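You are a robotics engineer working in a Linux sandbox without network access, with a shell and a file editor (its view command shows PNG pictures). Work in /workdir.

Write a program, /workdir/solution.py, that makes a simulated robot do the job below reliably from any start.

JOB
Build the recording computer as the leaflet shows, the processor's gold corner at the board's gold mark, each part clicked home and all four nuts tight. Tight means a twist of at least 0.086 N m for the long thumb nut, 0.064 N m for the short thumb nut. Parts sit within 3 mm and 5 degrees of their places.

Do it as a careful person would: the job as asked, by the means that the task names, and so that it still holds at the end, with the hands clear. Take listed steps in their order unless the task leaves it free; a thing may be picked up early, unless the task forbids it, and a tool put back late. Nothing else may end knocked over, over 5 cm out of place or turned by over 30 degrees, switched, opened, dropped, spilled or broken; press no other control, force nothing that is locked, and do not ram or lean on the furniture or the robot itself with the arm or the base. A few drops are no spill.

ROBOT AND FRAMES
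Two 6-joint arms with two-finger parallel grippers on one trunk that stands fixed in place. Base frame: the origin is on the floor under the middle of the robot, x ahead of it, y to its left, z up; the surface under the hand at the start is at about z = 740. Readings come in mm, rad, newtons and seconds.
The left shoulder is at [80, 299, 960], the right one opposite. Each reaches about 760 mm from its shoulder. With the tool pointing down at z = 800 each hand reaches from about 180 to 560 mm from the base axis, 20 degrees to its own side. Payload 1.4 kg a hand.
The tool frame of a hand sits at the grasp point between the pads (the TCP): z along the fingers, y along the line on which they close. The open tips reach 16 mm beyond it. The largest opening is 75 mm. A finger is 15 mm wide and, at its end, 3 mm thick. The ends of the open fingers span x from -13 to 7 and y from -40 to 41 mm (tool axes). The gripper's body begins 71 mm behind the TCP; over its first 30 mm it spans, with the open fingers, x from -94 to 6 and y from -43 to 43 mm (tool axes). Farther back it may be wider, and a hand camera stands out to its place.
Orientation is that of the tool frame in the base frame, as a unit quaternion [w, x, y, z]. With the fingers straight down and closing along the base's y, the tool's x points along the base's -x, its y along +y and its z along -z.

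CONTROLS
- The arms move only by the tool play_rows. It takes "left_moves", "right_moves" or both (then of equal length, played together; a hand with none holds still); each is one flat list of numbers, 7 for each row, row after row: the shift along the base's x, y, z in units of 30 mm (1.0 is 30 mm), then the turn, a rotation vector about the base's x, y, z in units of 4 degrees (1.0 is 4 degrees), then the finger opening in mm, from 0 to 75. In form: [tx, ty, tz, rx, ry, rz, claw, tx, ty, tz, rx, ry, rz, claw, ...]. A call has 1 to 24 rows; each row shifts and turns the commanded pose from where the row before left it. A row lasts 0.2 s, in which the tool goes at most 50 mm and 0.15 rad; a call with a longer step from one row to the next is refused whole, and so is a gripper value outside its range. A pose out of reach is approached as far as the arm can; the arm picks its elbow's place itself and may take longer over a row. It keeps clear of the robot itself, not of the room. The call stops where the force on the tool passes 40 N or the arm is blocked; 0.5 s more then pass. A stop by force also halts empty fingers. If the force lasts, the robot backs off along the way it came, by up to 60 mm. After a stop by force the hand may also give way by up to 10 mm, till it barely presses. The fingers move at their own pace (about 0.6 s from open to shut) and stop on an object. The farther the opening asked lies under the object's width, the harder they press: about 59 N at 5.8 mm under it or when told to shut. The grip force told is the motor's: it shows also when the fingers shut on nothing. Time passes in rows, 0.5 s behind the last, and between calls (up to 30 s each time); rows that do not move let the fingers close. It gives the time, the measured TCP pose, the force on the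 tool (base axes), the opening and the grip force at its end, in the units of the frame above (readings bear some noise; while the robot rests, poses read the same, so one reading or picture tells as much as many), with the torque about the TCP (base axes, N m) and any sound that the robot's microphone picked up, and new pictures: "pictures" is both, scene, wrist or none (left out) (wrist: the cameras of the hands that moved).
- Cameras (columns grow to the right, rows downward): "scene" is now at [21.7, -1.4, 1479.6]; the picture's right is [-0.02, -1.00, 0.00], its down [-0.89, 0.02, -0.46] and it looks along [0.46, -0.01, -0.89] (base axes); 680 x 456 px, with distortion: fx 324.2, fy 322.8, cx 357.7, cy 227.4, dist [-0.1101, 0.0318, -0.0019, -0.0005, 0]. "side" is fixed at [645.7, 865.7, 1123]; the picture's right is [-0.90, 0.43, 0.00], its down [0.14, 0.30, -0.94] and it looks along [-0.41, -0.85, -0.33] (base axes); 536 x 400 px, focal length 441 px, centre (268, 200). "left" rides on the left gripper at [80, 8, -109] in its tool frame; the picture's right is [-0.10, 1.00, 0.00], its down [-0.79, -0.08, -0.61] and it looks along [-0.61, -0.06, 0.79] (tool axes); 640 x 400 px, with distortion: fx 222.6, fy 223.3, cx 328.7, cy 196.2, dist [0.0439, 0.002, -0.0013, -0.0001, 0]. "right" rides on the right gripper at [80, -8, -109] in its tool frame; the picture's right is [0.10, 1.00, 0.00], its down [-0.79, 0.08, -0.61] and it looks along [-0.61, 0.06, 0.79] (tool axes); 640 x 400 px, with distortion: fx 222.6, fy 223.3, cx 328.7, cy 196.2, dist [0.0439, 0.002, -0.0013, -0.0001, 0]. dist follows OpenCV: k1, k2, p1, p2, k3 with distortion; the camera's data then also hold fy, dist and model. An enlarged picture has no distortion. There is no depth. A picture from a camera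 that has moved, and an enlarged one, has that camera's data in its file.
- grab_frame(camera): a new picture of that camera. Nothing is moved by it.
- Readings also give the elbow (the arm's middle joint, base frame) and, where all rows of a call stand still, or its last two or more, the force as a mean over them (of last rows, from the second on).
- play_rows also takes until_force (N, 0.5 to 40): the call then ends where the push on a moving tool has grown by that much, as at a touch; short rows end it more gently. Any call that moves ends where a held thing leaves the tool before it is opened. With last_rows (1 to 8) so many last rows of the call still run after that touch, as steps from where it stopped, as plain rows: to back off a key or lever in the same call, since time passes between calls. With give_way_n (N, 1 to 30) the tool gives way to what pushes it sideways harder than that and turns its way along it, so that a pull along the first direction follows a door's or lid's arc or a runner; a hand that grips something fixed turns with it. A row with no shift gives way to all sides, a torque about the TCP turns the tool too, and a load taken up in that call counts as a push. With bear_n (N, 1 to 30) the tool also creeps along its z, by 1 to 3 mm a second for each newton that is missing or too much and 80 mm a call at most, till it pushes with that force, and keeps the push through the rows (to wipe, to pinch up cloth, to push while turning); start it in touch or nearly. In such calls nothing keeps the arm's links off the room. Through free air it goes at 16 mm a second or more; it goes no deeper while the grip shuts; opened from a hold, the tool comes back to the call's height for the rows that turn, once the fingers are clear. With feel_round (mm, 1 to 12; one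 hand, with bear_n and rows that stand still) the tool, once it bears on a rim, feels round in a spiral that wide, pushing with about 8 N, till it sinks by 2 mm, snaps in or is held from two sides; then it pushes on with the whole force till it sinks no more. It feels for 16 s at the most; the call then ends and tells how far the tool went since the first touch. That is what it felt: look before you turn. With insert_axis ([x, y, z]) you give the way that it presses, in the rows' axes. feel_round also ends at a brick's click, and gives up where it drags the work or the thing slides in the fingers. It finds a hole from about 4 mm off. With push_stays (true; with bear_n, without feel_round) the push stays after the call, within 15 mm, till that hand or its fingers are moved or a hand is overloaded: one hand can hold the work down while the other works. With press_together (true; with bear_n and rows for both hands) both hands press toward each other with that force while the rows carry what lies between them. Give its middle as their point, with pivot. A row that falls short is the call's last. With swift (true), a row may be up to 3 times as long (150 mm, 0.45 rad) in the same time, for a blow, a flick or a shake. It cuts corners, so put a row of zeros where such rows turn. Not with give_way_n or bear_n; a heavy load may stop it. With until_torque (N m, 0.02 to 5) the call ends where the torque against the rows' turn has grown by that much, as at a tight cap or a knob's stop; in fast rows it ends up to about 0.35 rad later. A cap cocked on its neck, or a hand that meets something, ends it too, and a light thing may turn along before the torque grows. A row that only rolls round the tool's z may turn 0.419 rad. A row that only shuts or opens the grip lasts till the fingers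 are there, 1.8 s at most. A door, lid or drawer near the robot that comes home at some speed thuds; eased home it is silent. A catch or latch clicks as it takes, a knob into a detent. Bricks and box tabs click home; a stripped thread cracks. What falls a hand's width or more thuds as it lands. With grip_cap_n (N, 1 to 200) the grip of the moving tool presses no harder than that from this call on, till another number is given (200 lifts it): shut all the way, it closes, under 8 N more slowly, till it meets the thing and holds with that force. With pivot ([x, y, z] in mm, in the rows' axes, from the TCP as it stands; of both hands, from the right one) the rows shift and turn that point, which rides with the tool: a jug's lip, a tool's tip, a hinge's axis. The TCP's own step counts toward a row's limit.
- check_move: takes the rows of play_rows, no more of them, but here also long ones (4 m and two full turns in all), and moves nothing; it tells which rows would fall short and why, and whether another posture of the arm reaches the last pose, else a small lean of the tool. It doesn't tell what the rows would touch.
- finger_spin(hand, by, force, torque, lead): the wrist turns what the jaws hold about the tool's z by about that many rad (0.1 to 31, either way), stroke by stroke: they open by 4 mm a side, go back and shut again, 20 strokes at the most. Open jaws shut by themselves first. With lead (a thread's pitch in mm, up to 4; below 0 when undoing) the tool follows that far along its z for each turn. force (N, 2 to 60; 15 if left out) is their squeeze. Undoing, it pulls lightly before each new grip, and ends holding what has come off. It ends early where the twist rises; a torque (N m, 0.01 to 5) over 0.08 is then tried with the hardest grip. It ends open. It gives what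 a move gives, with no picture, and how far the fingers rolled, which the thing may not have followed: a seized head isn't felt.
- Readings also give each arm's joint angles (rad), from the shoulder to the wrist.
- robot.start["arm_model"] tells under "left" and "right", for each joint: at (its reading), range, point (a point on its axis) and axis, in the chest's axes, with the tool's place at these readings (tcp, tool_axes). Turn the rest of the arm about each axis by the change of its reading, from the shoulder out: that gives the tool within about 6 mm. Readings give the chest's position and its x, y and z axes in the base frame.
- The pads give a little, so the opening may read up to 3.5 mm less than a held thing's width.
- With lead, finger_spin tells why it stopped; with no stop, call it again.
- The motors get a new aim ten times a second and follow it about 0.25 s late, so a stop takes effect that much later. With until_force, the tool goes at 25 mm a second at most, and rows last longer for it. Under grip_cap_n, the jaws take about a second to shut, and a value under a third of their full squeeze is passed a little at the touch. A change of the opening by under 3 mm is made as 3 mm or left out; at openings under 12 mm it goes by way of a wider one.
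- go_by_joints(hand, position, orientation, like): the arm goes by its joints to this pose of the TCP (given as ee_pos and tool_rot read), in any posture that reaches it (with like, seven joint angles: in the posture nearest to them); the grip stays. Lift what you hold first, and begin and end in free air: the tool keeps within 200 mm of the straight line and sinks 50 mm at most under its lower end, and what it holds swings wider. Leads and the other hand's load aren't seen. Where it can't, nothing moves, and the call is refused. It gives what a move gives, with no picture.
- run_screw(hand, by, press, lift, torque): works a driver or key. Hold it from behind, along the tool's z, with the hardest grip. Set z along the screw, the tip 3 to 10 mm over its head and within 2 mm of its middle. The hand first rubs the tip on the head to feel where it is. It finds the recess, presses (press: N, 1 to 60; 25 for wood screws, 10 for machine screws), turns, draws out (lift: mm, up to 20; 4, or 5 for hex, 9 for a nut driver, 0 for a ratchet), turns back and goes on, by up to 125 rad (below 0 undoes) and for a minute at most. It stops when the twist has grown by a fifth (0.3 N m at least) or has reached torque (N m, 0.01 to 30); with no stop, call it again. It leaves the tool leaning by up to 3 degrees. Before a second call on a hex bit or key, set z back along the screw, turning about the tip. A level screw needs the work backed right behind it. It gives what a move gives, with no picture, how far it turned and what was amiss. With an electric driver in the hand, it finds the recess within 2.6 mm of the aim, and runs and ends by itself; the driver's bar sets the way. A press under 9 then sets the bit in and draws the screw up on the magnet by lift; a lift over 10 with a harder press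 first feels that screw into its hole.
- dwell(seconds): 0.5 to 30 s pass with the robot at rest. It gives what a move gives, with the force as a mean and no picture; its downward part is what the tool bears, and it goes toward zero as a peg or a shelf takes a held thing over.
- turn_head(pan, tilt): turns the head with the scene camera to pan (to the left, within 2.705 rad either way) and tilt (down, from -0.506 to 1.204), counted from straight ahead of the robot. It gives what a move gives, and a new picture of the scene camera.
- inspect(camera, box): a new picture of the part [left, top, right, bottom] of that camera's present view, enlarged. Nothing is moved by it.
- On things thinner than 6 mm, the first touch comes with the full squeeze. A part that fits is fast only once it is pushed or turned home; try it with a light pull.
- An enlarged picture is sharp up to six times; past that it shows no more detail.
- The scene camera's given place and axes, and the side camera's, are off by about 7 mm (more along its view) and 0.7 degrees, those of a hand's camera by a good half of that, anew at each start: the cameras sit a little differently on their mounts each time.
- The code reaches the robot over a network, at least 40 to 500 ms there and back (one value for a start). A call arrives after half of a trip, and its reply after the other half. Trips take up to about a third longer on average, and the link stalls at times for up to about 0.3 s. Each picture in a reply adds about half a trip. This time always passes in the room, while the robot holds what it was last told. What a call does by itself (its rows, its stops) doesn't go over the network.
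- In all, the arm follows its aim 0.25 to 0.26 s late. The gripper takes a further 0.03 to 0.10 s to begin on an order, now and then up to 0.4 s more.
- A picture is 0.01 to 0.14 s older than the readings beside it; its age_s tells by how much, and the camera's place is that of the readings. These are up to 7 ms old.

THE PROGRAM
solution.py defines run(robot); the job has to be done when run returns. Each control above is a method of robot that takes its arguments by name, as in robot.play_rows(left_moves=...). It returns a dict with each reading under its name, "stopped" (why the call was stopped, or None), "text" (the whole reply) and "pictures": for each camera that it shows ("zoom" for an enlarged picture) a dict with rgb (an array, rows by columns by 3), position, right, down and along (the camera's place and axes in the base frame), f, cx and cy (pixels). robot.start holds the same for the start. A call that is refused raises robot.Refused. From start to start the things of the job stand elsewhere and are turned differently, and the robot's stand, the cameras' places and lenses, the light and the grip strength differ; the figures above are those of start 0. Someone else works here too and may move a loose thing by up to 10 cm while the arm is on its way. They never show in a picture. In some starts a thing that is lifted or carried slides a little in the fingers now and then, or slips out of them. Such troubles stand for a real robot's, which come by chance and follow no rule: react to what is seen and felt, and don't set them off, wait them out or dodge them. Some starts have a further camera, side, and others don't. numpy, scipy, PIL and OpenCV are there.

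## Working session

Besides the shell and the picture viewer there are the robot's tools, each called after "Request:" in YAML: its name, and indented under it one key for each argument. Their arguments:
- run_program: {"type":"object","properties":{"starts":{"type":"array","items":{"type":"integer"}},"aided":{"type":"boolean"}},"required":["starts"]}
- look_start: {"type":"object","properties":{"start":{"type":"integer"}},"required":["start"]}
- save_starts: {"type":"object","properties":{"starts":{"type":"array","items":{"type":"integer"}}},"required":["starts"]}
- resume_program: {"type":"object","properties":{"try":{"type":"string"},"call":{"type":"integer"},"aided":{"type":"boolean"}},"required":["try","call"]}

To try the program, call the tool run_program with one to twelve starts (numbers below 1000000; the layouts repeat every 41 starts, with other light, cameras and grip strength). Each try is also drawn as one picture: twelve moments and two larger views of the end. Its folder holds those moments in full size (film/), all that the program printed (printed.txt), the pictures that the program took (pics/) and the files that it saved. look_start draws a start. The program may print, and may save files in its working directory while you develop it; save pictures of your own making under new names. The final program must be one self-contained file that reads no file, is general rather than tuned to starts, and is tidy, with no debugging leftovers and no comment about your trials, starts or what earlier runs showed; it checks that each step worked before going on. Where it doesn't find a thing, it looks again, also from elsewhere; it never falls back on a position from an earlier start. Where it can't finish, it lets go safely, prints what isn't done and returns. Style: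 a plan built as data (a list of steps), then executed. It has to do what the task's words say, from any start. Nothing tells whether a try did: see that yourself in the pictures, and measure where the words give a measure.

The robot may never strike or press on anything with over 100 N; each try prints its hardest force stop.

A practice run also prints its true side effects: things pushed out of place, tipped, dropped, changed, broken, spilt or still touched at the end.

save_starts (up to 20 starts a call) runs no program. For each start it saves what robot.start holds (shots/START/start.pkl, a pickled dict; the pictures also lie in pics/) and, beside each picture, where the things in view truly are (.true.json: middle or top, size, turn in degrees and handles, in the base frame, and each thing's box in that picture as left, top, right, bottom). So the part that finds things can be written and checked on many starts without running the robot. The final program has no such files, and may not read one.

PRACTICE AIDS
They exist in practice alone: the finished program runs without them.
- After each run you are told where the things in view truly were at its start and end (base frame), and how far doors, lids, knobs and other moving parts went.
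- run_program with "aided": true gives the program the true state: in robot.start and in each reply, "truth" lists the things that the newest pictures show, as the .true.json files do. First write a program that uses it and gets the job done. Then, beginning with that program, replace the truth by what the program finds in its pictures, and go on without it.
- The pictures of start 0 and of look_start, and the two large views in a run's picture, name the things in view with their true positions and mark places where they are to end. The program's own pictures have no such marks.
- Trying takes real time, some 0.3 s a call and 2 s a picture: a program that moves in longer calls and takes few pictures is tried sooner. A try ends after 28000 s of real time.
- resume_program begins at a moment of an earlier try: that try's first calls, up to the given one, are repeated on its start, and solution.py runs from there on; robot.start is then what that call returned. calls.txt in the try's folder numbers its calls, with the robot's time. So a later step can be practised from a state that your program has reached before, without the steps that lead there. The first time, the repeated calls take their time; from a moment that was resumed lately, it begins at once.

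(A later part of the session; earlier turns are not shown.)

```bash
                worker.lay_aside(arm)
            worker.park(arm)
        except Trouble as trouble:
            print(f"The {arm.hand} arm stays where it is: {trouble}.")


def run(robot):
    worker, left = Worker(robot, [step.kind for step in PLAN]), list(PLAN)
    worker, left = RESUME(worker, left)  # dev
    try:
        if len(left) == len(PLAN) and not worker.bench.frame:  # dev
            worker.prepare()  # dev
        # final: worker.prepare()
        while left:
            MARK((worker, len(left)), left[0].name)
            carry_out(worker, left[0])
            left.pop(0)
    except Trouble as trouble:
        print(f"Given up: {trouble}. Not done: {', '.join(step.name for step in left)}.")
    withdraw(worker)
    if not left:
        print("The computer is built.")
E
python - <<'E'
def sub(f,a,b):
    s=open(f).read(); assert s.count(a)==1,(f,a,s.count(a)); open(f,'w').write(s.replace(a,b))
f='/workdir/src/g_planning.py'
s=open(f).read(); i=s.index('    def tightness'); j=s.index('    def checked')
open(f,'w').write(s[:i]+'''    def tightness(self, stance, rise=0.0, least=1.0):
        """What the tight spots of a stance cost; infinite if the hand would keep less than a least gap."""
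        gap = np.inf
        for mm in (0, 0.5 * HOVER, HOVER + rise):
            bodies = stance.arm.bodies(stance.away(mm) @ stance.tool, opening_for(stance.grasp, 3))
            gap = min(gap, clearance(bodies[:2], self.obstacles, 5) + (0.8 if mm == 0 else 0))
            gap = min(gap, (clearance(bodies[2:], self.obstacles, 10) - 1.5) / 1.7) if gap >= least else gap
            if gap < least or stance.in_air and clearance(bodies + [(self.kind.shape, stance.place)], self.obstacles, 30) < 30:
                return np.inf
        return 1.5 / max(gap, 1) - 0.3

'''+s[j:])
sub('/workdir/src/a_geometry.py','from devlog import LOG, SHOT, ST, MARK','from devlog import LOG, SHOT, ST, MARK, RESUME')
E
cat > src/devlog.py <<'E'
"""dev only: logging hooks, stripped by the build"""
import os,sys,time,numpy as np
sys.path.insert(0,'/workdir/dev')
inrun='/runs/' in os.getcwd()
state={'n':0,'rig':None,'truth':{}}
def LOG(*a):
    if inrun:
        r=state['rig']; np.set_printoptions(precision=1,suppress=True,linewidth=200)
        a=[str(x).replace('np.float64','') for x in a if x is not None and not (isinstance(x,str) and not x)]
        with open('log.txt','a') as f: f.write(' '.join(a+(['@%d/%.0f cpu%.0f'%(r.robot.n,r.readings['time'],time.process_time())] if r and not a[0].startswith('  ') else []))+'\n')
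def ST(A,B):
    from a_geometry import step_to
    s=step_to(A,B); return '[%.1f %.1f %.1f|%.1f %.1f %.1f]'%tuple(np.r_[np.degrees(s[:3]),s[3:]])
def SHOT(picture,bodies,name):
    if inrun and picture is not None:
        import hook,cv2
        r=state['rig']; state['n']+=1
        cv2.imwrite('o%04d_%d%s.jpg'%(r.robot.n,state['n']%10,name),hook.draw(picture,bodies)[...,::-1],[cv2.IMWRITE_JPEG_QUALITY,85])
def MARK(job,name):
    if inrun:
        import hook; hook.checkpoint(job,state['rig']); LOG('=====',name)
def RESUME(worker,left):
    import hook
    spy=hook.Spy(worker.rig.robot); worker.rig.robot=spy; got=hook.restore(spy)
    if got: worker,left=got[0],left[-got[1]:]
    state['rig']=worker.rig
    return worker,left
E
python - <<'E'
s=open('/workdir/dev/hook.py').read()
s=s.replace("""; print('CHECKPOINT',name,'call',rig.robot.n,flush=True)""","")
s=s[:s.index("if '/runs/' in os.getcwd():")]
s=s.replace("""            if r.get('truth'): s.truth=r['truth']
""","""            if r.get('truth'):
                s.truth=r['truth']
                with open('truth.txt','a') as f: f.write('%d %s\\n'%(s.n,'; '.join('%s %s y%s t%s'%(t['name'],t.get('centre'),t.get('yaw'),t.get('tilt')) for t in s.truth)))
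            x=[l for l in r['text'].split('\\n') if not l.startswith(('left_','right_','left joints','right joints','chest','head','time','truth','stops so far','Picture','picture','zoom'))]
            if x and k=='play_rows':
                with open('texts.txt','a') as f: f.write('%d %s\\n'%(s.n,' | '.join(x)[:400]))
""")
open('/workdir/dev/hook.py','w').write(s)
E
cat > build.py <<'E'
"""python build.py dev|final"""
import sys,glob,re
if sys.argv[1]=='dev':
    import shutil,time,os
    d='/workdir/snap/%d'%time.time(); shutil.copytree('/workdir/src',d,ignore=shutil.ignore_patterns('__pycache__'))
    open('/workdir/solution.py','w').write("import sys; sys.path.insert(0,'%s')\nfrom i_job import *\n"%d)
else:
    parts=[]
    for f in sorted(glob.glob('/workdir/src/[a-i]_*.py')):
        lines=[]
        for l in open(f).read().split('\n'):
            if re.match(r'from [a-i]_\w+ import \*',l) or l.endswith('# dev') or re.match(r'\s*(LOG|SHOT|MARK)\(',l): continue
            lines.append(l.replace('# final: ',''))
        parts.append('\n'.join(lines).strip('\n'))
    head=open('/workdir/src/header.txt').read()
    open(sys.argv[2] if len(sys.argv)>2 else '/workdir/solution.py','w').write(head+'\n\n\n'.join(parts)+'\n')
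E
cat > src/header.txt <<'E'
"""Builds the recording computer with two arms.

The head's camera surveys the table. The hands' cameras find their own poses from the grain of the table and the
board, which corrects the arms' readings, and they find the parts by fitting their shapes to the edges in close-ups.
A planner picks the arm and the grasps for each part. PLAN, at the end, lists the steps in the leaflet's order.
"""
E
sed -i "s#sys.path.insert(0,'/workdir/src'); ##" dev/hook.py && sed -i "1a import sys; sys.path.append('/workdir/src')" dev/hook.py
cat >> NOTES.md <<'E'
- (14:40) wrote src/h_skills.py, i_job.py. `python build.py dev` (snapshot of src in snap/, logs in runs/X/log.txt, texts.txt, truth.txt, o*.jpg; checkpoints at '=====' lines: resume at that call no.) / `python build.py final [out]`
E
rm -f ck/*; python build.py dev && cd /tmp && python -c "
import sys; sys.path.insert(0,'/workdir'); import solution; print(len(solution.PLAN))"; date
```

```text
16
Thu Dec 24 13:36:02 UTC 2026
```

Request:
run_program:
  starts: [0]
  aided: true

```text
start 0: the program ran to its end; ended at 1063 s after 767 calls; force stops 0; side effects: none; picture: runs/027_start0/film.png
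truly, at the start (base frame, mm): open computer frame middle [380.0, 40.0, 791.0], turned -89.0 degrees; processor middle [437.0, -381.0, 769.0], turned -66.0 degrees; heat sink middle [447.0, -242.0, 760.0], turned 163.0 degrees; long thumb nut middle [221.0, -200.0, 773.0], turned 39.0 degrees; long thumb nut middle [250.0, -271.0, 773.0], turned 56.0 degrees; cooling fan middle [556.0, -251.0, 750.0], turned -92.0 degrees; memory stick middle [521.0, 365.0, 766.0], turned -94.0 degrees; memory stick middle [518.0, 331.0, 766.0], turned -94.0 degrees; memory stick middle [515.0, 299.0, 766.0], turned -94.0 degrees; memory stick middle [513.0, 267.0, 766.0], turned -94.0 degrees; chip cooler middle [613.0, -114.0, 750.0], turned -8.0 degrees; graphics card middle [330.0, 373.0, 780.0], turned -85.0 degrees; sound card middle [270.0, 387.0, 779.0], turned -85.0 degrees; short thumb nut middle [343.0, -302.0, 748.0], turned -158.0 degrees; short thumb nut middle [322.0, -401.0, 748.0], turned -3.0 degrees; drive middle [458.0, -428.0, 795.0], turned -66.0 degrees
truly, at the end (base frame, mm): open computer frame middle [380.0, 40.0, 791.0], turned -89.0 degrees; processor middle [429.0, 58.0, 774.0], turned -89.0 degrees; heat sink middle [429.0, 58.0, 797.0], turned -90.0 degrees; long thumb nut middle [429.0, 111.0, 806.0], turned -17.0 degrees; long thumb nut middle [250.0, -271.0, 773.0], turned 56.0 degrees; cooling fan middle [556.0, -251.0, 750.0], turned -92.0 degrees; memory stick middle [521.0, 365.0, 766.0], turned -94.0 degrees; memory stick middle [518.0, 331.0, 766.0], turned -94.0 degrees; memory stick middle [515.0, 299.0, 766.0], turned -94.0 degrees; memory stick middle [513.0, 267.0, 766.0], turned -94.0 degrees; chip cooler middle [613.0, -114.0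, 750.0], turned -8.0 degrees; graphics card middle [330.0, 373.0, 780.0], turned -85.0 degrees; sound card middle [270.0, 387.0, 779.0], turned -85.0 degrees; short thumb nut middle [343.0, -302.0, 748.0], turned -158.0 degrees; short thumb nut middle [322.0, -401.0, 748.0], turned -3.0 degrees; drive middle [459.0, -431.0, 795.0], turned -66.0 degrees
Given up: the left arm did not get there: stopped in row 13 (left hand): the held thing left the tool; the commanded pose is now the measured one. Not done: screw on long nut 1, screw on long nut 2, click in the fan, click in memory stick 1, click in memory stick 2, click in memory stick 3, click in memory stick 4, click in the chip cooler, click in the graphics card, click in the sound card, screw on short nut 1, screw on short nut 2, click in drive 1, click in drive 2.
```

```bash
cd /workdir/runs/027_start0 && head -150 log.txt | cut -c1-170; head -20 texts.txt | cut -c1-200
```

```text
survey [] missing [] @26/8 cpu18
 travel left 15 [330. 330. 950.] tilt 0 @26/8 cpu18
  look left 44.0 40 256 True [-3.0 -3.3 -3.8|7.8 -0.3 4.5]
 travel left 10 [420. 400. 930.] tilt 17 @32/38 cpu20
  look left 6.2 19 130 True [0.3 0.1 -0.1|-5.1 6.8 0.3]
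 travel left 12 [360. 200. 930.] tilt 0 @34/43 cpu20
  look left 3.5 11 226 True [0.3 0.3 -0.2|-0.3 2.5 -0.3]
 travel left 8 [330. 330. 950.] tilt 0 @36/47 cpu21
  look left 1.9 6 255 True [0.0 0.1 0.3|-0.6 1.3 0.2]
 travel left 14 [ 200.  560. 1000.] tilt 0 @38/50 cpu22
 travel right 14 [ 330. -330.  950.] tilt 0 @39/54 cpu22
  look right 44.2 40 180 True [-1.2 -1.7 -0.4|5.0 3.3 4.8]
 travel right 9 [ 420. -400.  930.] tilt 17 @45/60 cpu23
  look right 6.0 18 148 True [0.2 0.0 -0.4|1.1 -0.5 -0.6]
 travel right 12 [ 360. -200.  930.] tilt 0 @47/65 cpu24
  look right 3.8 11 150 True [-0.3 0.2 0.1|0.2 -1.2 -0.2]
 travel right 8 [ 330. -330.  950.] tilt 0 @49/69 cpu24
  look right 1.9 6 170 True [0.0 0.1 -0.2|-0.3 -0.6 0.1]
===== seat the processor @52/74 cpu25
route 1.2 ['r15', 'r15'] @52/74 cpu26
 travel right 11 [ 437.1 -379.6  815.3] tilt 15 @52/74 cpu26
  look right 3.2 10 93 True [0.0 -0.0 0.2|-0.2 1.0 -0.2]
  sight processor [((0.86), (0.86))] 26 [-0.1 0.1 0.4|-0.1 0.2 0.1]
  look right 0.9 5 57 True [0.0 -0.0 -0.1|-0.1 0.0 0.1]
  sight processor [((0.86), (0.87))] 26 [0.3 0.0 0.3|-0.2 -0.2 0.1]
 grip right 37.8 40 F [1.4 0.  1.6] [0.2 0.2 -0.1|0.9 0.1 0.6] @60/84 cpu27
  hold 0.82 0.83 [-0.1 -0.0 -0.1|-0.3 -0.1 -0.1] [0.0 -0.7 -0.1|-1.0 -0.0 1.0]
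  frame 0.77 [0.0 -0.0 -0.0|0.2 0.2 0.0]
 travel right 31 [430.8  60.7 824.1] tilt 15 @63/86 cpu29
  look right 4.3 13 217 True [-0.1 -0.2 -0.0|1.4 -1.9 1.2]
  views 0.75 [-0.1 0.0 -0.0|0.2 -0.1 0.3]
  hold 0.81 0.82 [-0.1 0.0 -0.1|-0.3 -0.2 -0.1] [0.1 0.4 -0.2|-0.6 -0.1 0.2]
  miss 10.46 [0.4 -0.3 -0.2|1.5 -3.2 24.3]
  look right 1.4 5 187 True [0.0 -0.1 -0.0|0.4 0.2 0.7]
  views 0.74 [0.0 0.0 -0.0|0.1 -0.1 0.5]
  hold 0.73 0.75 [-0.2 0.0 0.1|-0.3 -0.1 -0.1] [0.1 0.3 0.1|-1.0 0.1 0.8]
  miss 3.35 [0.2 -0.2 -0.1|1.3 0.3 7.5]
  look right 1.1 5 171 True [-0.2 -0.0 0.0|0.0 -0.7 -0.7]
  views 0.73 [0.0 0.0 0.0|0.2 0.1 0.7]
  hold 0.78 0.78 [-0.1 0.0 -0.3|-0.2 -0.3 -0.2] [0.1 0.8 -0.3|0.0 -0.2 -0.8]
  miss 2.32 [-0.5 0.1 0.3|-0.8 -2.0 -0.9]
  look right 0.7 5 175 True [0.1 0.1 0.0|-0.2 0.2 0.1]
  views 0.73 [0.0 -0.0 -0.0|0.3 -0.2 0.7]
  hold 0.75 0.77 [-0.1 0.0 -0.0|-0.3 -0.1 -0.1] [0.1 0.2 -0.0|-0.9 0.1 0.7]
  miss 0.87 [-0.1 0.3 -0.3|-0.3 0.7 -0.2]
  look right 0.8 5 167 True [0.0 0.0 0.1|-0.6 0.3 -0.4]
  views 0.73 [-0.0 0.0 -0.0|0.4 -0.1 0.8]
  hold 0.74 0.77 [-0.1 0.0 0.2|-0.3 -0.1 -0.1] [0.2 -0.1 0.0|-1.4 0.1 1.4]
  miss 0.69 [0.1 0.1 -0.1|-0.6 0.1 -0.3]
 lower 1.5 h 2.2 F [-3.7 -4.4  2.2] [-0.1 0.1 -0.0|0.2 0.5 2.2] @106/134 cpu34
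 lower 1.6 h 2.5 F [2.2 1.5 2.8] [0.2 -0.1 0.0|0.9 0.4 2.5] @108/141 cpu34
 lower 2.8 h 2.1 F [-6.3 -6.   1.1] [0.0 -0.1 -0.1|0.4 -0.1 2.1] @110/148 cpu34
  frame 0.78 [0.0 -0.0 -0.0|0.2 0.2 0.0]
 travel right 1 [430.8  60.8 824.1] tilt 15 @112/149 cpu35
  look right 1.5 5 210 True [0.1 -0.1 -0.1|1.1 -0.2 0.9]
  views 0.74 [-0.0 0.0 -0.0|0.1 0.1 0.5]
  hold 0.81 0.81 [0.0 0.2 -0.2|-0.1 0.0 0.0] [0.0 0.3 -0.2|-0.0 0.0 -0.1]
  miss 8.73 [0.1 -0.2 0.3|1.5 -0.4 21.4]
  look right 1.4 5 176 True [-0.1 0.1 0.1|-0.9 -0.1 -1.0]
  views 0.73 [0.0 0.0 -0.0|0.2 -0.0 0.7]
  hold 0.77 0.78 [0.2 0.3 -0.4|-0.0 -0.1 -0.2] [0.2 0.8 -0.4|0.9 -0.3 -1.5]
  miss 2.46 [-0.3 0.3 0.1|-1.3 -0.6 4.8]
  look right 1.1 5 175 True [0.0 -0.0 0.1|-0.1 0.1 0.3]
  views 0.73 [0.0 0.0 -0.0|0.2 -0.0 0.7]
  hold 0.77 0.77 [0.1 0.2 -0.0|-0.3 0.2 0.3] [0.2 0.1 -0.0|-0.6 0.2 0.7]
  miss 0.49 [0.2 0.0 -0.3|0.2 0.2 0.8]
 lower 1.5 h -0.1 F [0.6 1.8 1.2] [0.1 0.3 -0.2|-0.6 0.3 -0.1] @137/175 cpu38
  press [ 0.   0.  -3.5] [-1.3 -1.2  2. ] [0.2 0.2 -0.2|-0.9 0.2 -1.0]
  press [ 0.  0. -7.] [1.5 1.9 7. ] [0.2 0.2 -0.2|-1.1 0.1 -1.4]
  press [  0.    0.  -10.5] [ 3.2  3.8 10.8] [0.2 0.2 -0.3|-1.2 -0.6 -1.9]
  press [  0.1   0.4 -14. ] [ 2.9  2.3 12.4] [0.0 0.5 -0.2|-1.6 -0.3 -2.9]
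  press [  0.1   0.4 -17.5] [-3.7 -3.2 14.7] [-0.1 0.7 -0.2|-2.0 -0.6 -3.5]
  press [ -0.2   0.3 -21. ] [ 2.2  2.4 20.3] [0.2 0.5 -0.3|-2.6 -1.2 -4.6]
  press [ -0.2   0.3 -24.5] [ 1.4  0.2 22.5] [0.0 0.7 -0.2|-3.1 -1.4 -5.0]
  frame 0.78 [0.0 -0.0 -0.0|0.2 0.2 0.0]
  look right 1.6 5 200 True [-0.0 0.1 -0.0|0.2 -0.5 -0.5]
  views 0.75 [-0.1 0.0 -0.0|0.2 -0.1 0.4]
  measure 0.86 [-0.2 0.4 -0.5|0.6 -0.0 -1.6]
TROUBLE Trouble the processor sits askew @151/186 cpu39
route 0.5 ['l0', 'l0'] @151/186 cpu41
 travel right 39 [ 200. -560. 1000.] tilt 0 @151/186 cpu41
 travel left 32 [434.1  60.7 819.3] tilt 0 @153/199 cpu41
  look left 3.9 12 222 True [0.6 0.2 -0.1|-0.1 1.1 0.2]
  sight processor [((0.85), (0.85))] 29.8323570432824 [1.7 -1.9 0.5|-0.1 -0.1 0.1]
  look left 1.2 5 187 True [0.1 0.1 0.2|0.4 1.9 -0.2]
  sight processor [((0.8), (0.81))] 29.8323570432824 [0.1 -0.0 0.0|0.2 -0.1 -0.0]
 grip left 37.8 40 F [ 3.3 -2.5  1.7] [-0.3 -0.0 0.0|0.6 0.5 0.7] @163/214 cpu43
  hold 0.79 0.78 [0.1 -0.0 -0.0|0.0 -0.0 -0.2] [0.1 0.0 0.0|0.1 -0.0 -0.3]
  frame 0.76 [0.0 -0.0 -0.0|0.2 0.2 0.0]
 travel left 1 [434.   60.6 824.3] tilt 0 @166/216 cpu44
  look left 1.7 5 242 True [0.1 0.0 -0.3|-1.0 -0.7 -0.5]
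  views 0.77 [-0.1 0.0 -0.0|0.1 -0.2 0.3]
  hold 0.77 0.75 [0.1 0.1 -0.0|0.1 -0.0 -0.2] [0.1 0.4 0.0|0.5 -0.1 -0.7]
  miss 8.40 [0.1 -0.1 0.1|-0.7 -0.8 20.7]
  look left 1.3 5 196 True [0.0 -0.0 0.2|0.9 1.2 0.2]
  views 0.76 [-0.1 0.0 -0.0|-0.0 -0.1 0.3]
  hold 0.77 0.77 [0.1 0.1 -0.1|0.1 -0.1 -0.3] [0.1 0.3 0.0|0.3 -0.1 -0.6]
  miss 2.65 [0.1 -0.0 0.1|0.1 0.8 6.3]
  look left 1.1 5 191 True [-0.1 -0.1 -0.1|-0.1 -1.1 0.4]
  views 0.75 [-0.0 0.0 -0.0|0.1 0.1 0.5]
  hold 0.74 0.74 [0.0 0.1 0.0|0.1 -0.1 -0.2] [0.0 0.2 0.0|0.1 -0.1 -0.3]
  miss 1.43 [-0.2 -0.3 -0.4|-0.9 -0.8 0.2]
  look left 1.1 5 173 True [0.1 0.2 0.1|-0.2 1.5 -0.9]
  views 0.75 [-0.1 0.0 -0.0|0.1 -0.1 0.5]
  hold 0.81 0.79 [0.1 0.2 -0.0|-0.0 -0.1 -0.1] [0.1 0.4 0.0|0.1 -0.0 -0.3]
  miss 2.62 [0.2 0.3 0.4|-1.3 1.9 -1.9]
  look left 0.8 5 193 True [-0.0 -0.1 -0.1|-0.3 -0.9 0.3]
  views 0.75 [-0.0 0.0 -0.0|0.2 -0.0 0.4]
  hold 0.77 0.76 [0.0 0.2 -0.0|0.1 -0.0 -0.3] [0.2 3.5 -0.2|2.3 0.0 -3.6]
  miss 1.21 [-0.0 -0.2 -0.1|-0.5 -1.0 0.9]
 lower 1.5 h -0.7 F [ 3.2 -2.5 -0.8] [-0.1 0.0 -0.2|0.4 0.4 -0.7] @214/261 cpu48
  press [ 0.1  0.  -3.5] [-5.   3.   3.8] [-0.1 0.1 -0.2|0.6 0.1 -1.9]
  press [-0.9  0.  -7. ] [-0.2 -0.9  6. ] [-0.0 0.1 -0.2|-0.1 -0.0 -1.8]
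  press [ -0.9   0.  -10.5] [ 0.4 -0.8  9.4] [-0.0 0.2 -0.2|0.4 0.3 -2.3]
  press [ -0.9   0.  -14. ] [-3.9  2.7 12.4] [0.2 0.3 -0.2|0.5 0.6 -3.2]
  press [ -1.3   0.  -17.5] [ 4.2 -2.9 15.5] [0.1 0.0 -0.2|0.2 0.8 -3.6]
  press [ -0.7   0.  -21. ] [ 1.3 -1.5 17.2] [0.2 -0.1 -0.1|0.5 1.1 -4.6]
  press [ -0.7   0.  -24.5] [-1.6  0.5 20. ] [0.4 0.1 0.1|0.3 1.2 -5.1]
  frame 0.76 [0.0 -0.0 -0.0|0.2 0.2 0.0]
  look left 1.6 5 227 True [-0.1 0.0 -0.0|0.4 0.0 -0.1]
  views 0.76 [-0.1 0.0 -0.0|0.0 -0.0 0.3]
  measure 0.81 [-0.5 0.3 -0.3|0.3 0.3 -1.5]
TROUBLE Trouble the processor sits askew @228/272 cpu50
route 0.5 ['l1', 'l0'] @228/272 cpu51
 travel left 10 [433.   60.4 819.4] tilt 1 @228/272 cpu51
  look left 2.4 7 169 True [0.0 0.1 0.1|0.2 2.0 -0.3]
  sight processor [((0.84), (0.85))] 29.923522179875135 [-0.8 0.9 -0.2|-0.3 0.1 1.6]
  look left 0.9 5 163 True [0.0 0.0 -0.1|-0.8 -0.5 -0.0]
  sight processor [((0.81), (0.82))] 29.923522179875135 [-0.0 0.2 -0.2|0.0 -0.0 -0.2]
 grip left 37.8 40 F [ 3.2 -2.3 -0.4] [0.1 0.2 -0.1|-0.4 0.9 -0.4] @242/291 cpu53
  hold 0.78 0.77 [-0.1 0.0 0.2|-0.6 0.1 -0.2] [-0.1 -0.0 0.3|-0.7 0.1 -0.1]
  frame 0.79 [0.0 -0.0 -0.0|0.2 0.2 0.0]
 travel left 1 [432.5  61.5 823.3] tilt 0 @245/293 cpu54
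  look left 1.5 5 186 True [0.1 0.1 0.1|0.4 0.8 -0.5]
  views 0.82 [0.0 0.0 -0.1|-0.1 -0.0 0.0]
  hold 0.81 0.81 [-0.1 -0.3 0.2|-1.2 0.0 0.5] [-0.0 -0.5 0.2|-1.2 0.1 0.5]
  miss 8.73 [-0.6 0.3 0.3|2.2 0.4 20.7]
  look left 1.0 5 162 True [-0.0 -0.0 0.1|0.3 0.4 0.2]
  views 0.75 [0.0 0.0 -0.0|-0.0 -0.1 0.1]
  hold 0.79 0.80 [-0.1 -0.2 0.3|-1.1 0.1 0.5] [-0.1 -0.3 0.3|-1.2 0.1 0.5]
  miss 3.09 [0.1 -0.1 -0.1|0.3 -0.1 7.6]
  look left 0.9 5 164 True [-0.0 -0.0 -0.1|-0.3 -0.7 0.2]
  views 0.75 [0.0 -0.0 -0.0|0.0 0.0 -0.0]
  hold 0.78 0.78 [-0.1 -0.2 0.2|-1.2 0.1 0.5] [-0.1 -0.4 0.2|-1.3 0.1 0.6]
  miss 0.81 [-0.4 -0.1 -0.0|-0.1 -0.8 0.2]
  look left 0.8 5 159 True [0.1 0.0 0.0|0.1 1.0 -0.4]
  views 0.75 [0.0 0.0 -0.0|-0.0 -0.3 0.1]
  hold 0.80 0.79 [-0.1 -0.1 0.2|-1.0 0.1 0.3] [-0.1 -0.1 0.3|-1.1 0.1 0.4]
  miss 2.02 [0.4 0.2 -0.4|-0.3 1.8 -0.4]
  look left 0.7 5 158 True [-0.0 -0.0 -0.1|-0.3 -0.7 0.0]
650 stopped in row 19 (left hand): the held thing left the tool; the commanded pose is now the measured one
664 stopped in row 13 (left hand): the held thing left the tool; the commanded pose is now the measured one
681 stopped in row 12 (left hand): the held thing left the tool; the commanded pose is now the measured one
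697 stopped in row 13 (left hand): the held thing left the tool; the commanded pose is now the measured one
712 stopped in row 13 (left hand): the held thing left the tool; the commanded pose is now the measured one
727 stopped in row 13 (left hand): the held thing left the tool; the commanded pose is now the measured one
746 stopped in row 13 (left hand): the held thing left the tool; the commanded pose is now the measured one
765 stopped in row 13 (left hand): the held thing left the tool; the commanded pose is now the measured one
```

```bash
cd /workdir/runs/027_start0 && grep -n "=====\|TROUBLE\|lower\|measure" log.txt | sed -n 8,40p | cut -c1-150; awk '/===== screw on long nut 1/{f=1} f' log.txt | grep -v "views\|frame" | head -75 | cut -c1-150
```

```text
111: lower 1.5 h -0.7 F [ 3.2 -2.5 -0.8] [-0.1 0.0 -0.2|0.4 0.4 -0.7] @214/261 cpu48
122:  measure 0.81 [-0.5 0.3 -0.3|0.3 0.3 -1.5]
123:TROUBLE Trouble the processor sits askew @228/272 cpu50
154: lower 1.5 h 2.5 F [ 3.1 -2.8  3. ] [-0.3 -0.2 0.0|0.9 -0.1 2.5] @293/339 cpu59
155: lower 1.6 h 2.2 F [ 2.7 -1.9  2.5] [-0.1 -0.4 0.4|1.4 -0.0 2.2] @295/346 cpu59
156: lower 2.8 h 2.4 F [-1.1  1.8 -0.2] [-0.2 -0.4 0.2|1.2 -0.6 2.4] @297/352 cpu59
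179: lower 1.5 h 2.2 F [-2.5  1.7  4.4] [-0.0 -0.1 0.0|-0.9 -0.5 2.2] @348/400 cpu65
180: lower 1.6 h 2.5 F [ 0.1 -0.6  4.4] [0.1 0.1 0.1|-0.6 -0.9 2.5] @350/407 cpu65
181: lower 2.8 h 2.4 F [ 3.8 -2.9  5.4] [-0.1 0.1 0.1|-0.4 -0.6 2.4] @352/413 cpu65
204: lower 1.5 h -0.2 F [ 5.3 -3.7  0.2] [-0.2 0.2 0.3|0.6 0.3 -0.2] @398/456 cpu70
215:  measure 0.86 [-1.8 0.4 0.3|0.1 -0.2 -0.9]
216:===== seat the heat sink @413/470 cpu72
248: lower 0.0 h 2.5 F [-0.2 -1.  -1.6] [0.2 0.1 0.1|-0.6 0.7 2.5] @473/543 cpu82
249: lower 1.6 h 0.7 F [ 7.4  5.3 -1.5] [0.2 -0.1 0.1|-0.9 -0.3 0.7] @475/550 cpu82
261:  measure 0.74 [0.0 0.2 -0.0|0.1 -0.1 0.6]
262:===== screw on long nut 1 @491/565 cpu83
294: lower 0.0 h 0.5 F [ 0.9 -0.4  1. ] [0.0 -0.5 0.0|-1.1 -0.8 0.5] @549/637 cpu94
298:  measure 0.80 [0.0 -0.0 0.0|0.1 0.1 0.1]
322:TROUBLE Trouble the left arm did not get there: stopped in row 19 (left hand): the held thing left the tool; the commanded pose is now the measure
333:TROUBLE Trouble the left arm did not get there: stopped in row 13 (left hand): the held thing left the tool; the commanded pose is now the measure
344:TROUBLE Trouble the left arm did not get there: stopped in row 12 (left hand): the held thing left the tool; the commanded pose is now the measure
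355:TROUBLE Trouble the left arm did not get there: stopped in row 13 (left hand): the held thing left the tool; the commanded pose is now the measure
366:TROUBLE Trouble the left arm did not get there: stopped in row 13 (left hand): the held thing left the tool; the commanded pose is now the measure
377:TROUBLE Trouble the left arm did not get there: stopped in row 13 (left hand): the held thing left the tool; the commanded pose is now the measure
388:TROUBLE Trouble the left arm did not get there: stopped in row 13 (left hand): the held thing left the tool; the commanded pose is now the measure
399:TROUBLE Trouble the left arm did not get there: stopped in row 13 (left hand): the held thing left the tool; the commanded pose is now the measure
===== screw on long nut 1 @491/565 cpu83
route 0.2 ['l15', 'l15'] @491/565 cpu85
 travel right 35 [ 200. -560. 1000.] tilt 0 @491/565 cpu85
 travel left 41 [ 225.8 -197.9  820.8] tilt 15 @493/575 cpu86
  look left 3.0 9 96 True [0.1 0.3 -0.4|-4.4 1.2 -1.6]
  sight long nut [((0.48), (0.57)), ((0.74), (0.76))] 10 [0.1 -0.1 4.6|-2.1 -0.7 10.2]
  look left 1.2 5 102 True [0.1 -0.0 0.3|2.2 1.3 -0.2]
  sight long nut [((0.37), (0.4)), ((0.72), (0.8))] 10 [-0.1 -0.1 -0.4|-0.6 2.6 -0.7]
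 grip left 17.6 20 F [ 2.1 -3.8  1.5] [-0.1 -0.1 -0.1|0.2 0.1 -0.1] @504/593 cpu87
  hold 0.78 0.80 [0.4 0.0 -0.1|-0.1 -0.3 -0.1] [0.5 0.4 -0.1|0.2 -0.4 -0.3]
 travel left 24 [432.  115.2 877.9] tilt 15 @507/595 cpu89
  look left 2.1 6 220 True [0.0 -0.0 0.3|0.8 1.7 -0.3]
  hold 0.76 0.86 [0.2 0.0 -0.0|-0.1 -0.1 -0.1] [0.2 0.7 -0.1|0.6 -0.1 -0.6] SLIP
  miss 8.93 [0.3 -0.0 0.3|-2.4 1.7 21.1]
  look left 0.9 5 207 True [-0.0 -0.0 -0.1|-0.0 -0.2 0.2]
  hold 0.88 0.88 [0.3 -0.2 -0.1|-0.1 -0.3 -0.0] [0.3 -0.3 -0.1|-0.2 -0.3 -0.1]
  miss 2.97 [-0.2 0.3 -0.2|-0.1 -0.2 7.4]
  look left 0.8 5 207 True [0.0 0.0 -0.0|-0.3 -0.5 -0.1]
  hold 0.86 0.86 [0.3 -0.3 -0.1|-0.2 -0.2 -0.0] [0.3 -0.5 -0.1|-0.2 -0.2 -0.1]
  miss 0.86 [-0.2 -0.1 -0.0|-0.3 -0.8 0.2]
  look left 0.8 5 197 True [-0.0 0.1 -0.0|-0.2 -0.1 -0.2]
  hold 0.87 0.87 [0.2 -0.2 -0.1|-0.1 -0.2 -0.1] [0.2 -0.4 -0.1|-0.1 -0.2 -0.2]
  miss 1.65 [-0.0 -0.1 -0.1|-0.0 1.6 0.1]
  look left 0.7 5 204 True [-0.0 -0.0 -0.0|-0.0 -0.2 0.3]
  hold 0.87 0.87 [0.2 -0.3 -0.1|-0.2 -0.2 -0.0] [0.2 -0.4 -0.1|-0.2 -0.2 -0.1]
  miss 1.14 [-0.1 0.0 -0.0|0.4 -1.0 0.5]
 lower 0.0 h 0.5 F [ 0.9 -0.4  1. ] [0.0 -0.5 0.0|-1.1 -0.8 0.5] @549/637 cpu94
  look left 1.3 5 206 True [0.0 -0.0 -0.1|0.0 -0.3 -0.3]
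  measure 0.80 [0.0 -0.0 0.0|0.1 0.1 0.1]
strokes left 195 4.7999999999999545 @556/639 cpu96
 travel left 6 [431.5 112.3 864.3] tilt 0 @556/639 cpu96
  look left 1.9 6 194 True [-0.1 0.0 0.1|0.1 0.3 -0.5]
 travel left 12 [432.5 112.  864.3] tilt 0 @558/646 cpu97
  look left 2.0 6 262 True [0.1 0.0 0.0|0.1 0.2 0.1]
 travel left 9 [432.6 113.1 864.3] tilt 0 @560/650 cpu98
  look left 2.1 6 273 True [-0.0 -0.0 0.0|0.7 -0.1 0.1]
  look left 0.4 5 274 True [0.0 0.0 -0.0|0.0 -0.0 0.0]
  stroke 0.09 F [ 4.  -3.   1.1] 17.8 [0.1 -0.1 0.9|-1.0 -1.4 -0.6]
  stroke 0.07 F [ 1.7 -2.4 -0.2] 18.7 [0.0 0.3 0.8|0.0 -0.5 -1.6]
  stroke 0.06 F [ 0.2 -1.5  2.6] 19.1 [0.2 0.0 0.6|0.8 -0.3 -1.1]
  stroke 0.08 F [ 5.7 -3.1 -1. ] 18.1 [0.2 -0.3 1.1|0.7 -0.2 -1.0]
  stroke 0.08 F [ 1.3 -1.5 -0.6] 18.7 [0.4 -0.5 1.0|0.8 0.4 -1.1]
  stroke 0.07 F [-2.3  0.4  0.2] 19.1 [0.2 -0.2 0.7|0.8 -0.5 -3.0]
  stroke 0.03 F [ 3.4 -1.6 -0.8] 18.1 [0.1 -0.6 0.5|0.7 -1.2 -1.7]
  stroke 0.02 F [ 4.5 -3.5  0.6] 18.7 [-0.1 -0.8 0.5|0.3 -0.9 -2.2]
  stroke 0.07 F [ 5.6 -3.6 -0.5] 18.9 [0.2 -0.6 0.8|1.6 0.1 -1.6]
  stroke 0.05 F [ 5.8 -2.2 -0.9] 17.8 [0.0 -0.9 0.5|1.8 -0.2 -1.8]
  stroke 0.04 F [ 6.6 -2.6 -1.3] 18.7 [0.1 -0.5 0.6|1.0 -1.0 -1.7]
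  stroke 0.04 F [ 1.7 -1.6  0.7] 18.9 [0.2 -0.3 0.7|0.8 -0.8 -1.7]
  stroke 0.26 F [ 2.1 -2.2  0.8] 18.1 [0.1 -0.7 2.2|1.6 0.2 -1.1]
TROUBLE Trouble the left arm did not get there: stopped in row 19 (left hand): the held thing left the tool; the commanded pose is now the measured on
strokes left 195 4.7999999999999545 @652/869 cpu101
 travel left 11 [431.5 112.3 864.3] tilt 0 @652/869 cpu101
  look left 1.9 6 180 True [0.1 0.2 0.1|-0.2 0.8 -1.1]
 travel left 12 [432.5 112.  864.3] tilt 0 @654/874 cpu102
  look left 2.0 6 258 True [-0.0 -0.1 0.1|0.1 0.1 0.7]
 travel left 9 [432.6 113.1 864.3] tilt 0 @656/878 cpu103
  look left 2.0 6 269 True [-0.1 -0.1 -0.1|0.3 -0.1 0.2]
  look left 0.4 5 268 True [-0.0 0.0 -0.0|0.0 0.0 0.0]
TROUBLE Trouble the left arm did not get there: stopped in row 13 (left hand): the held thing left the tool; the commanded pose is now the measured on
strokes left 195 4.7999999999999545 @666/893 cpu105
 travel left 16 [431.5 112.3 864.3] tilt 0 @666/893 cpu105
  look left 1.9 6 191 True [0.0 -0.0 -0.2|-0.5 -1.6 -0.5]
 travel left 12 [432.5 112.  864.3] tilt 0 @668/898 cpu106
  look left 2.0 6 261 True [0.0 -0.2 0.0|0.6 0.3 0.5]
 travel left 9 [432.6 113.1 864.3] tilt 0 @670/902 cpu107
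  look left 2.0 6 268 True [0.1 0.1 0.0|-0.1 -0.2 -0.4]
  look left 0.4 5 266 True [0.0 0.0 -0.0|0.0 -0.0 0.0]
TROUBLE Trouble the left arm did not get there: stopped in row 12 (left hand): the held thing left the tool; the commanded pose is now the measured on
strokes left 195 4.7999999999999545 @683/920 cpu109
 travel left 16 [431.5 112.3 864.3] tilt 0 @683/920 cpu109
  look left 1.9 6 188 True [-0.0 -0.0 -0.2|-0.5 -0.9 0.1]
 travel left 12 [432.5 112.  864.3] tilt 0 @685/926 cpu110
  look left 2.0 6 259 True [-0.0 0.1 0.1|0.1 0.4 0.1]
 travel left 9 [432.6 113.1 864.3] tilt 0 @687/930 cpu110
```

```bash
cd /workdir && wc -l src/*.py && ls runs | tail -5
```

```text
   257 src/a_geometry.py
   278 src/b_models.py
   450 src/c_vision.py
   155 src/d_finding.py
    27 src/devlog.py
   313 src/e_arm.py
   219 src/f_bench.py
   264 src/g_planning.py
   361 src/h_skills.py
    78 src/i_job.py
  2402 total
023_start0
024_start0
025_start0
026_start0
027_start0
```

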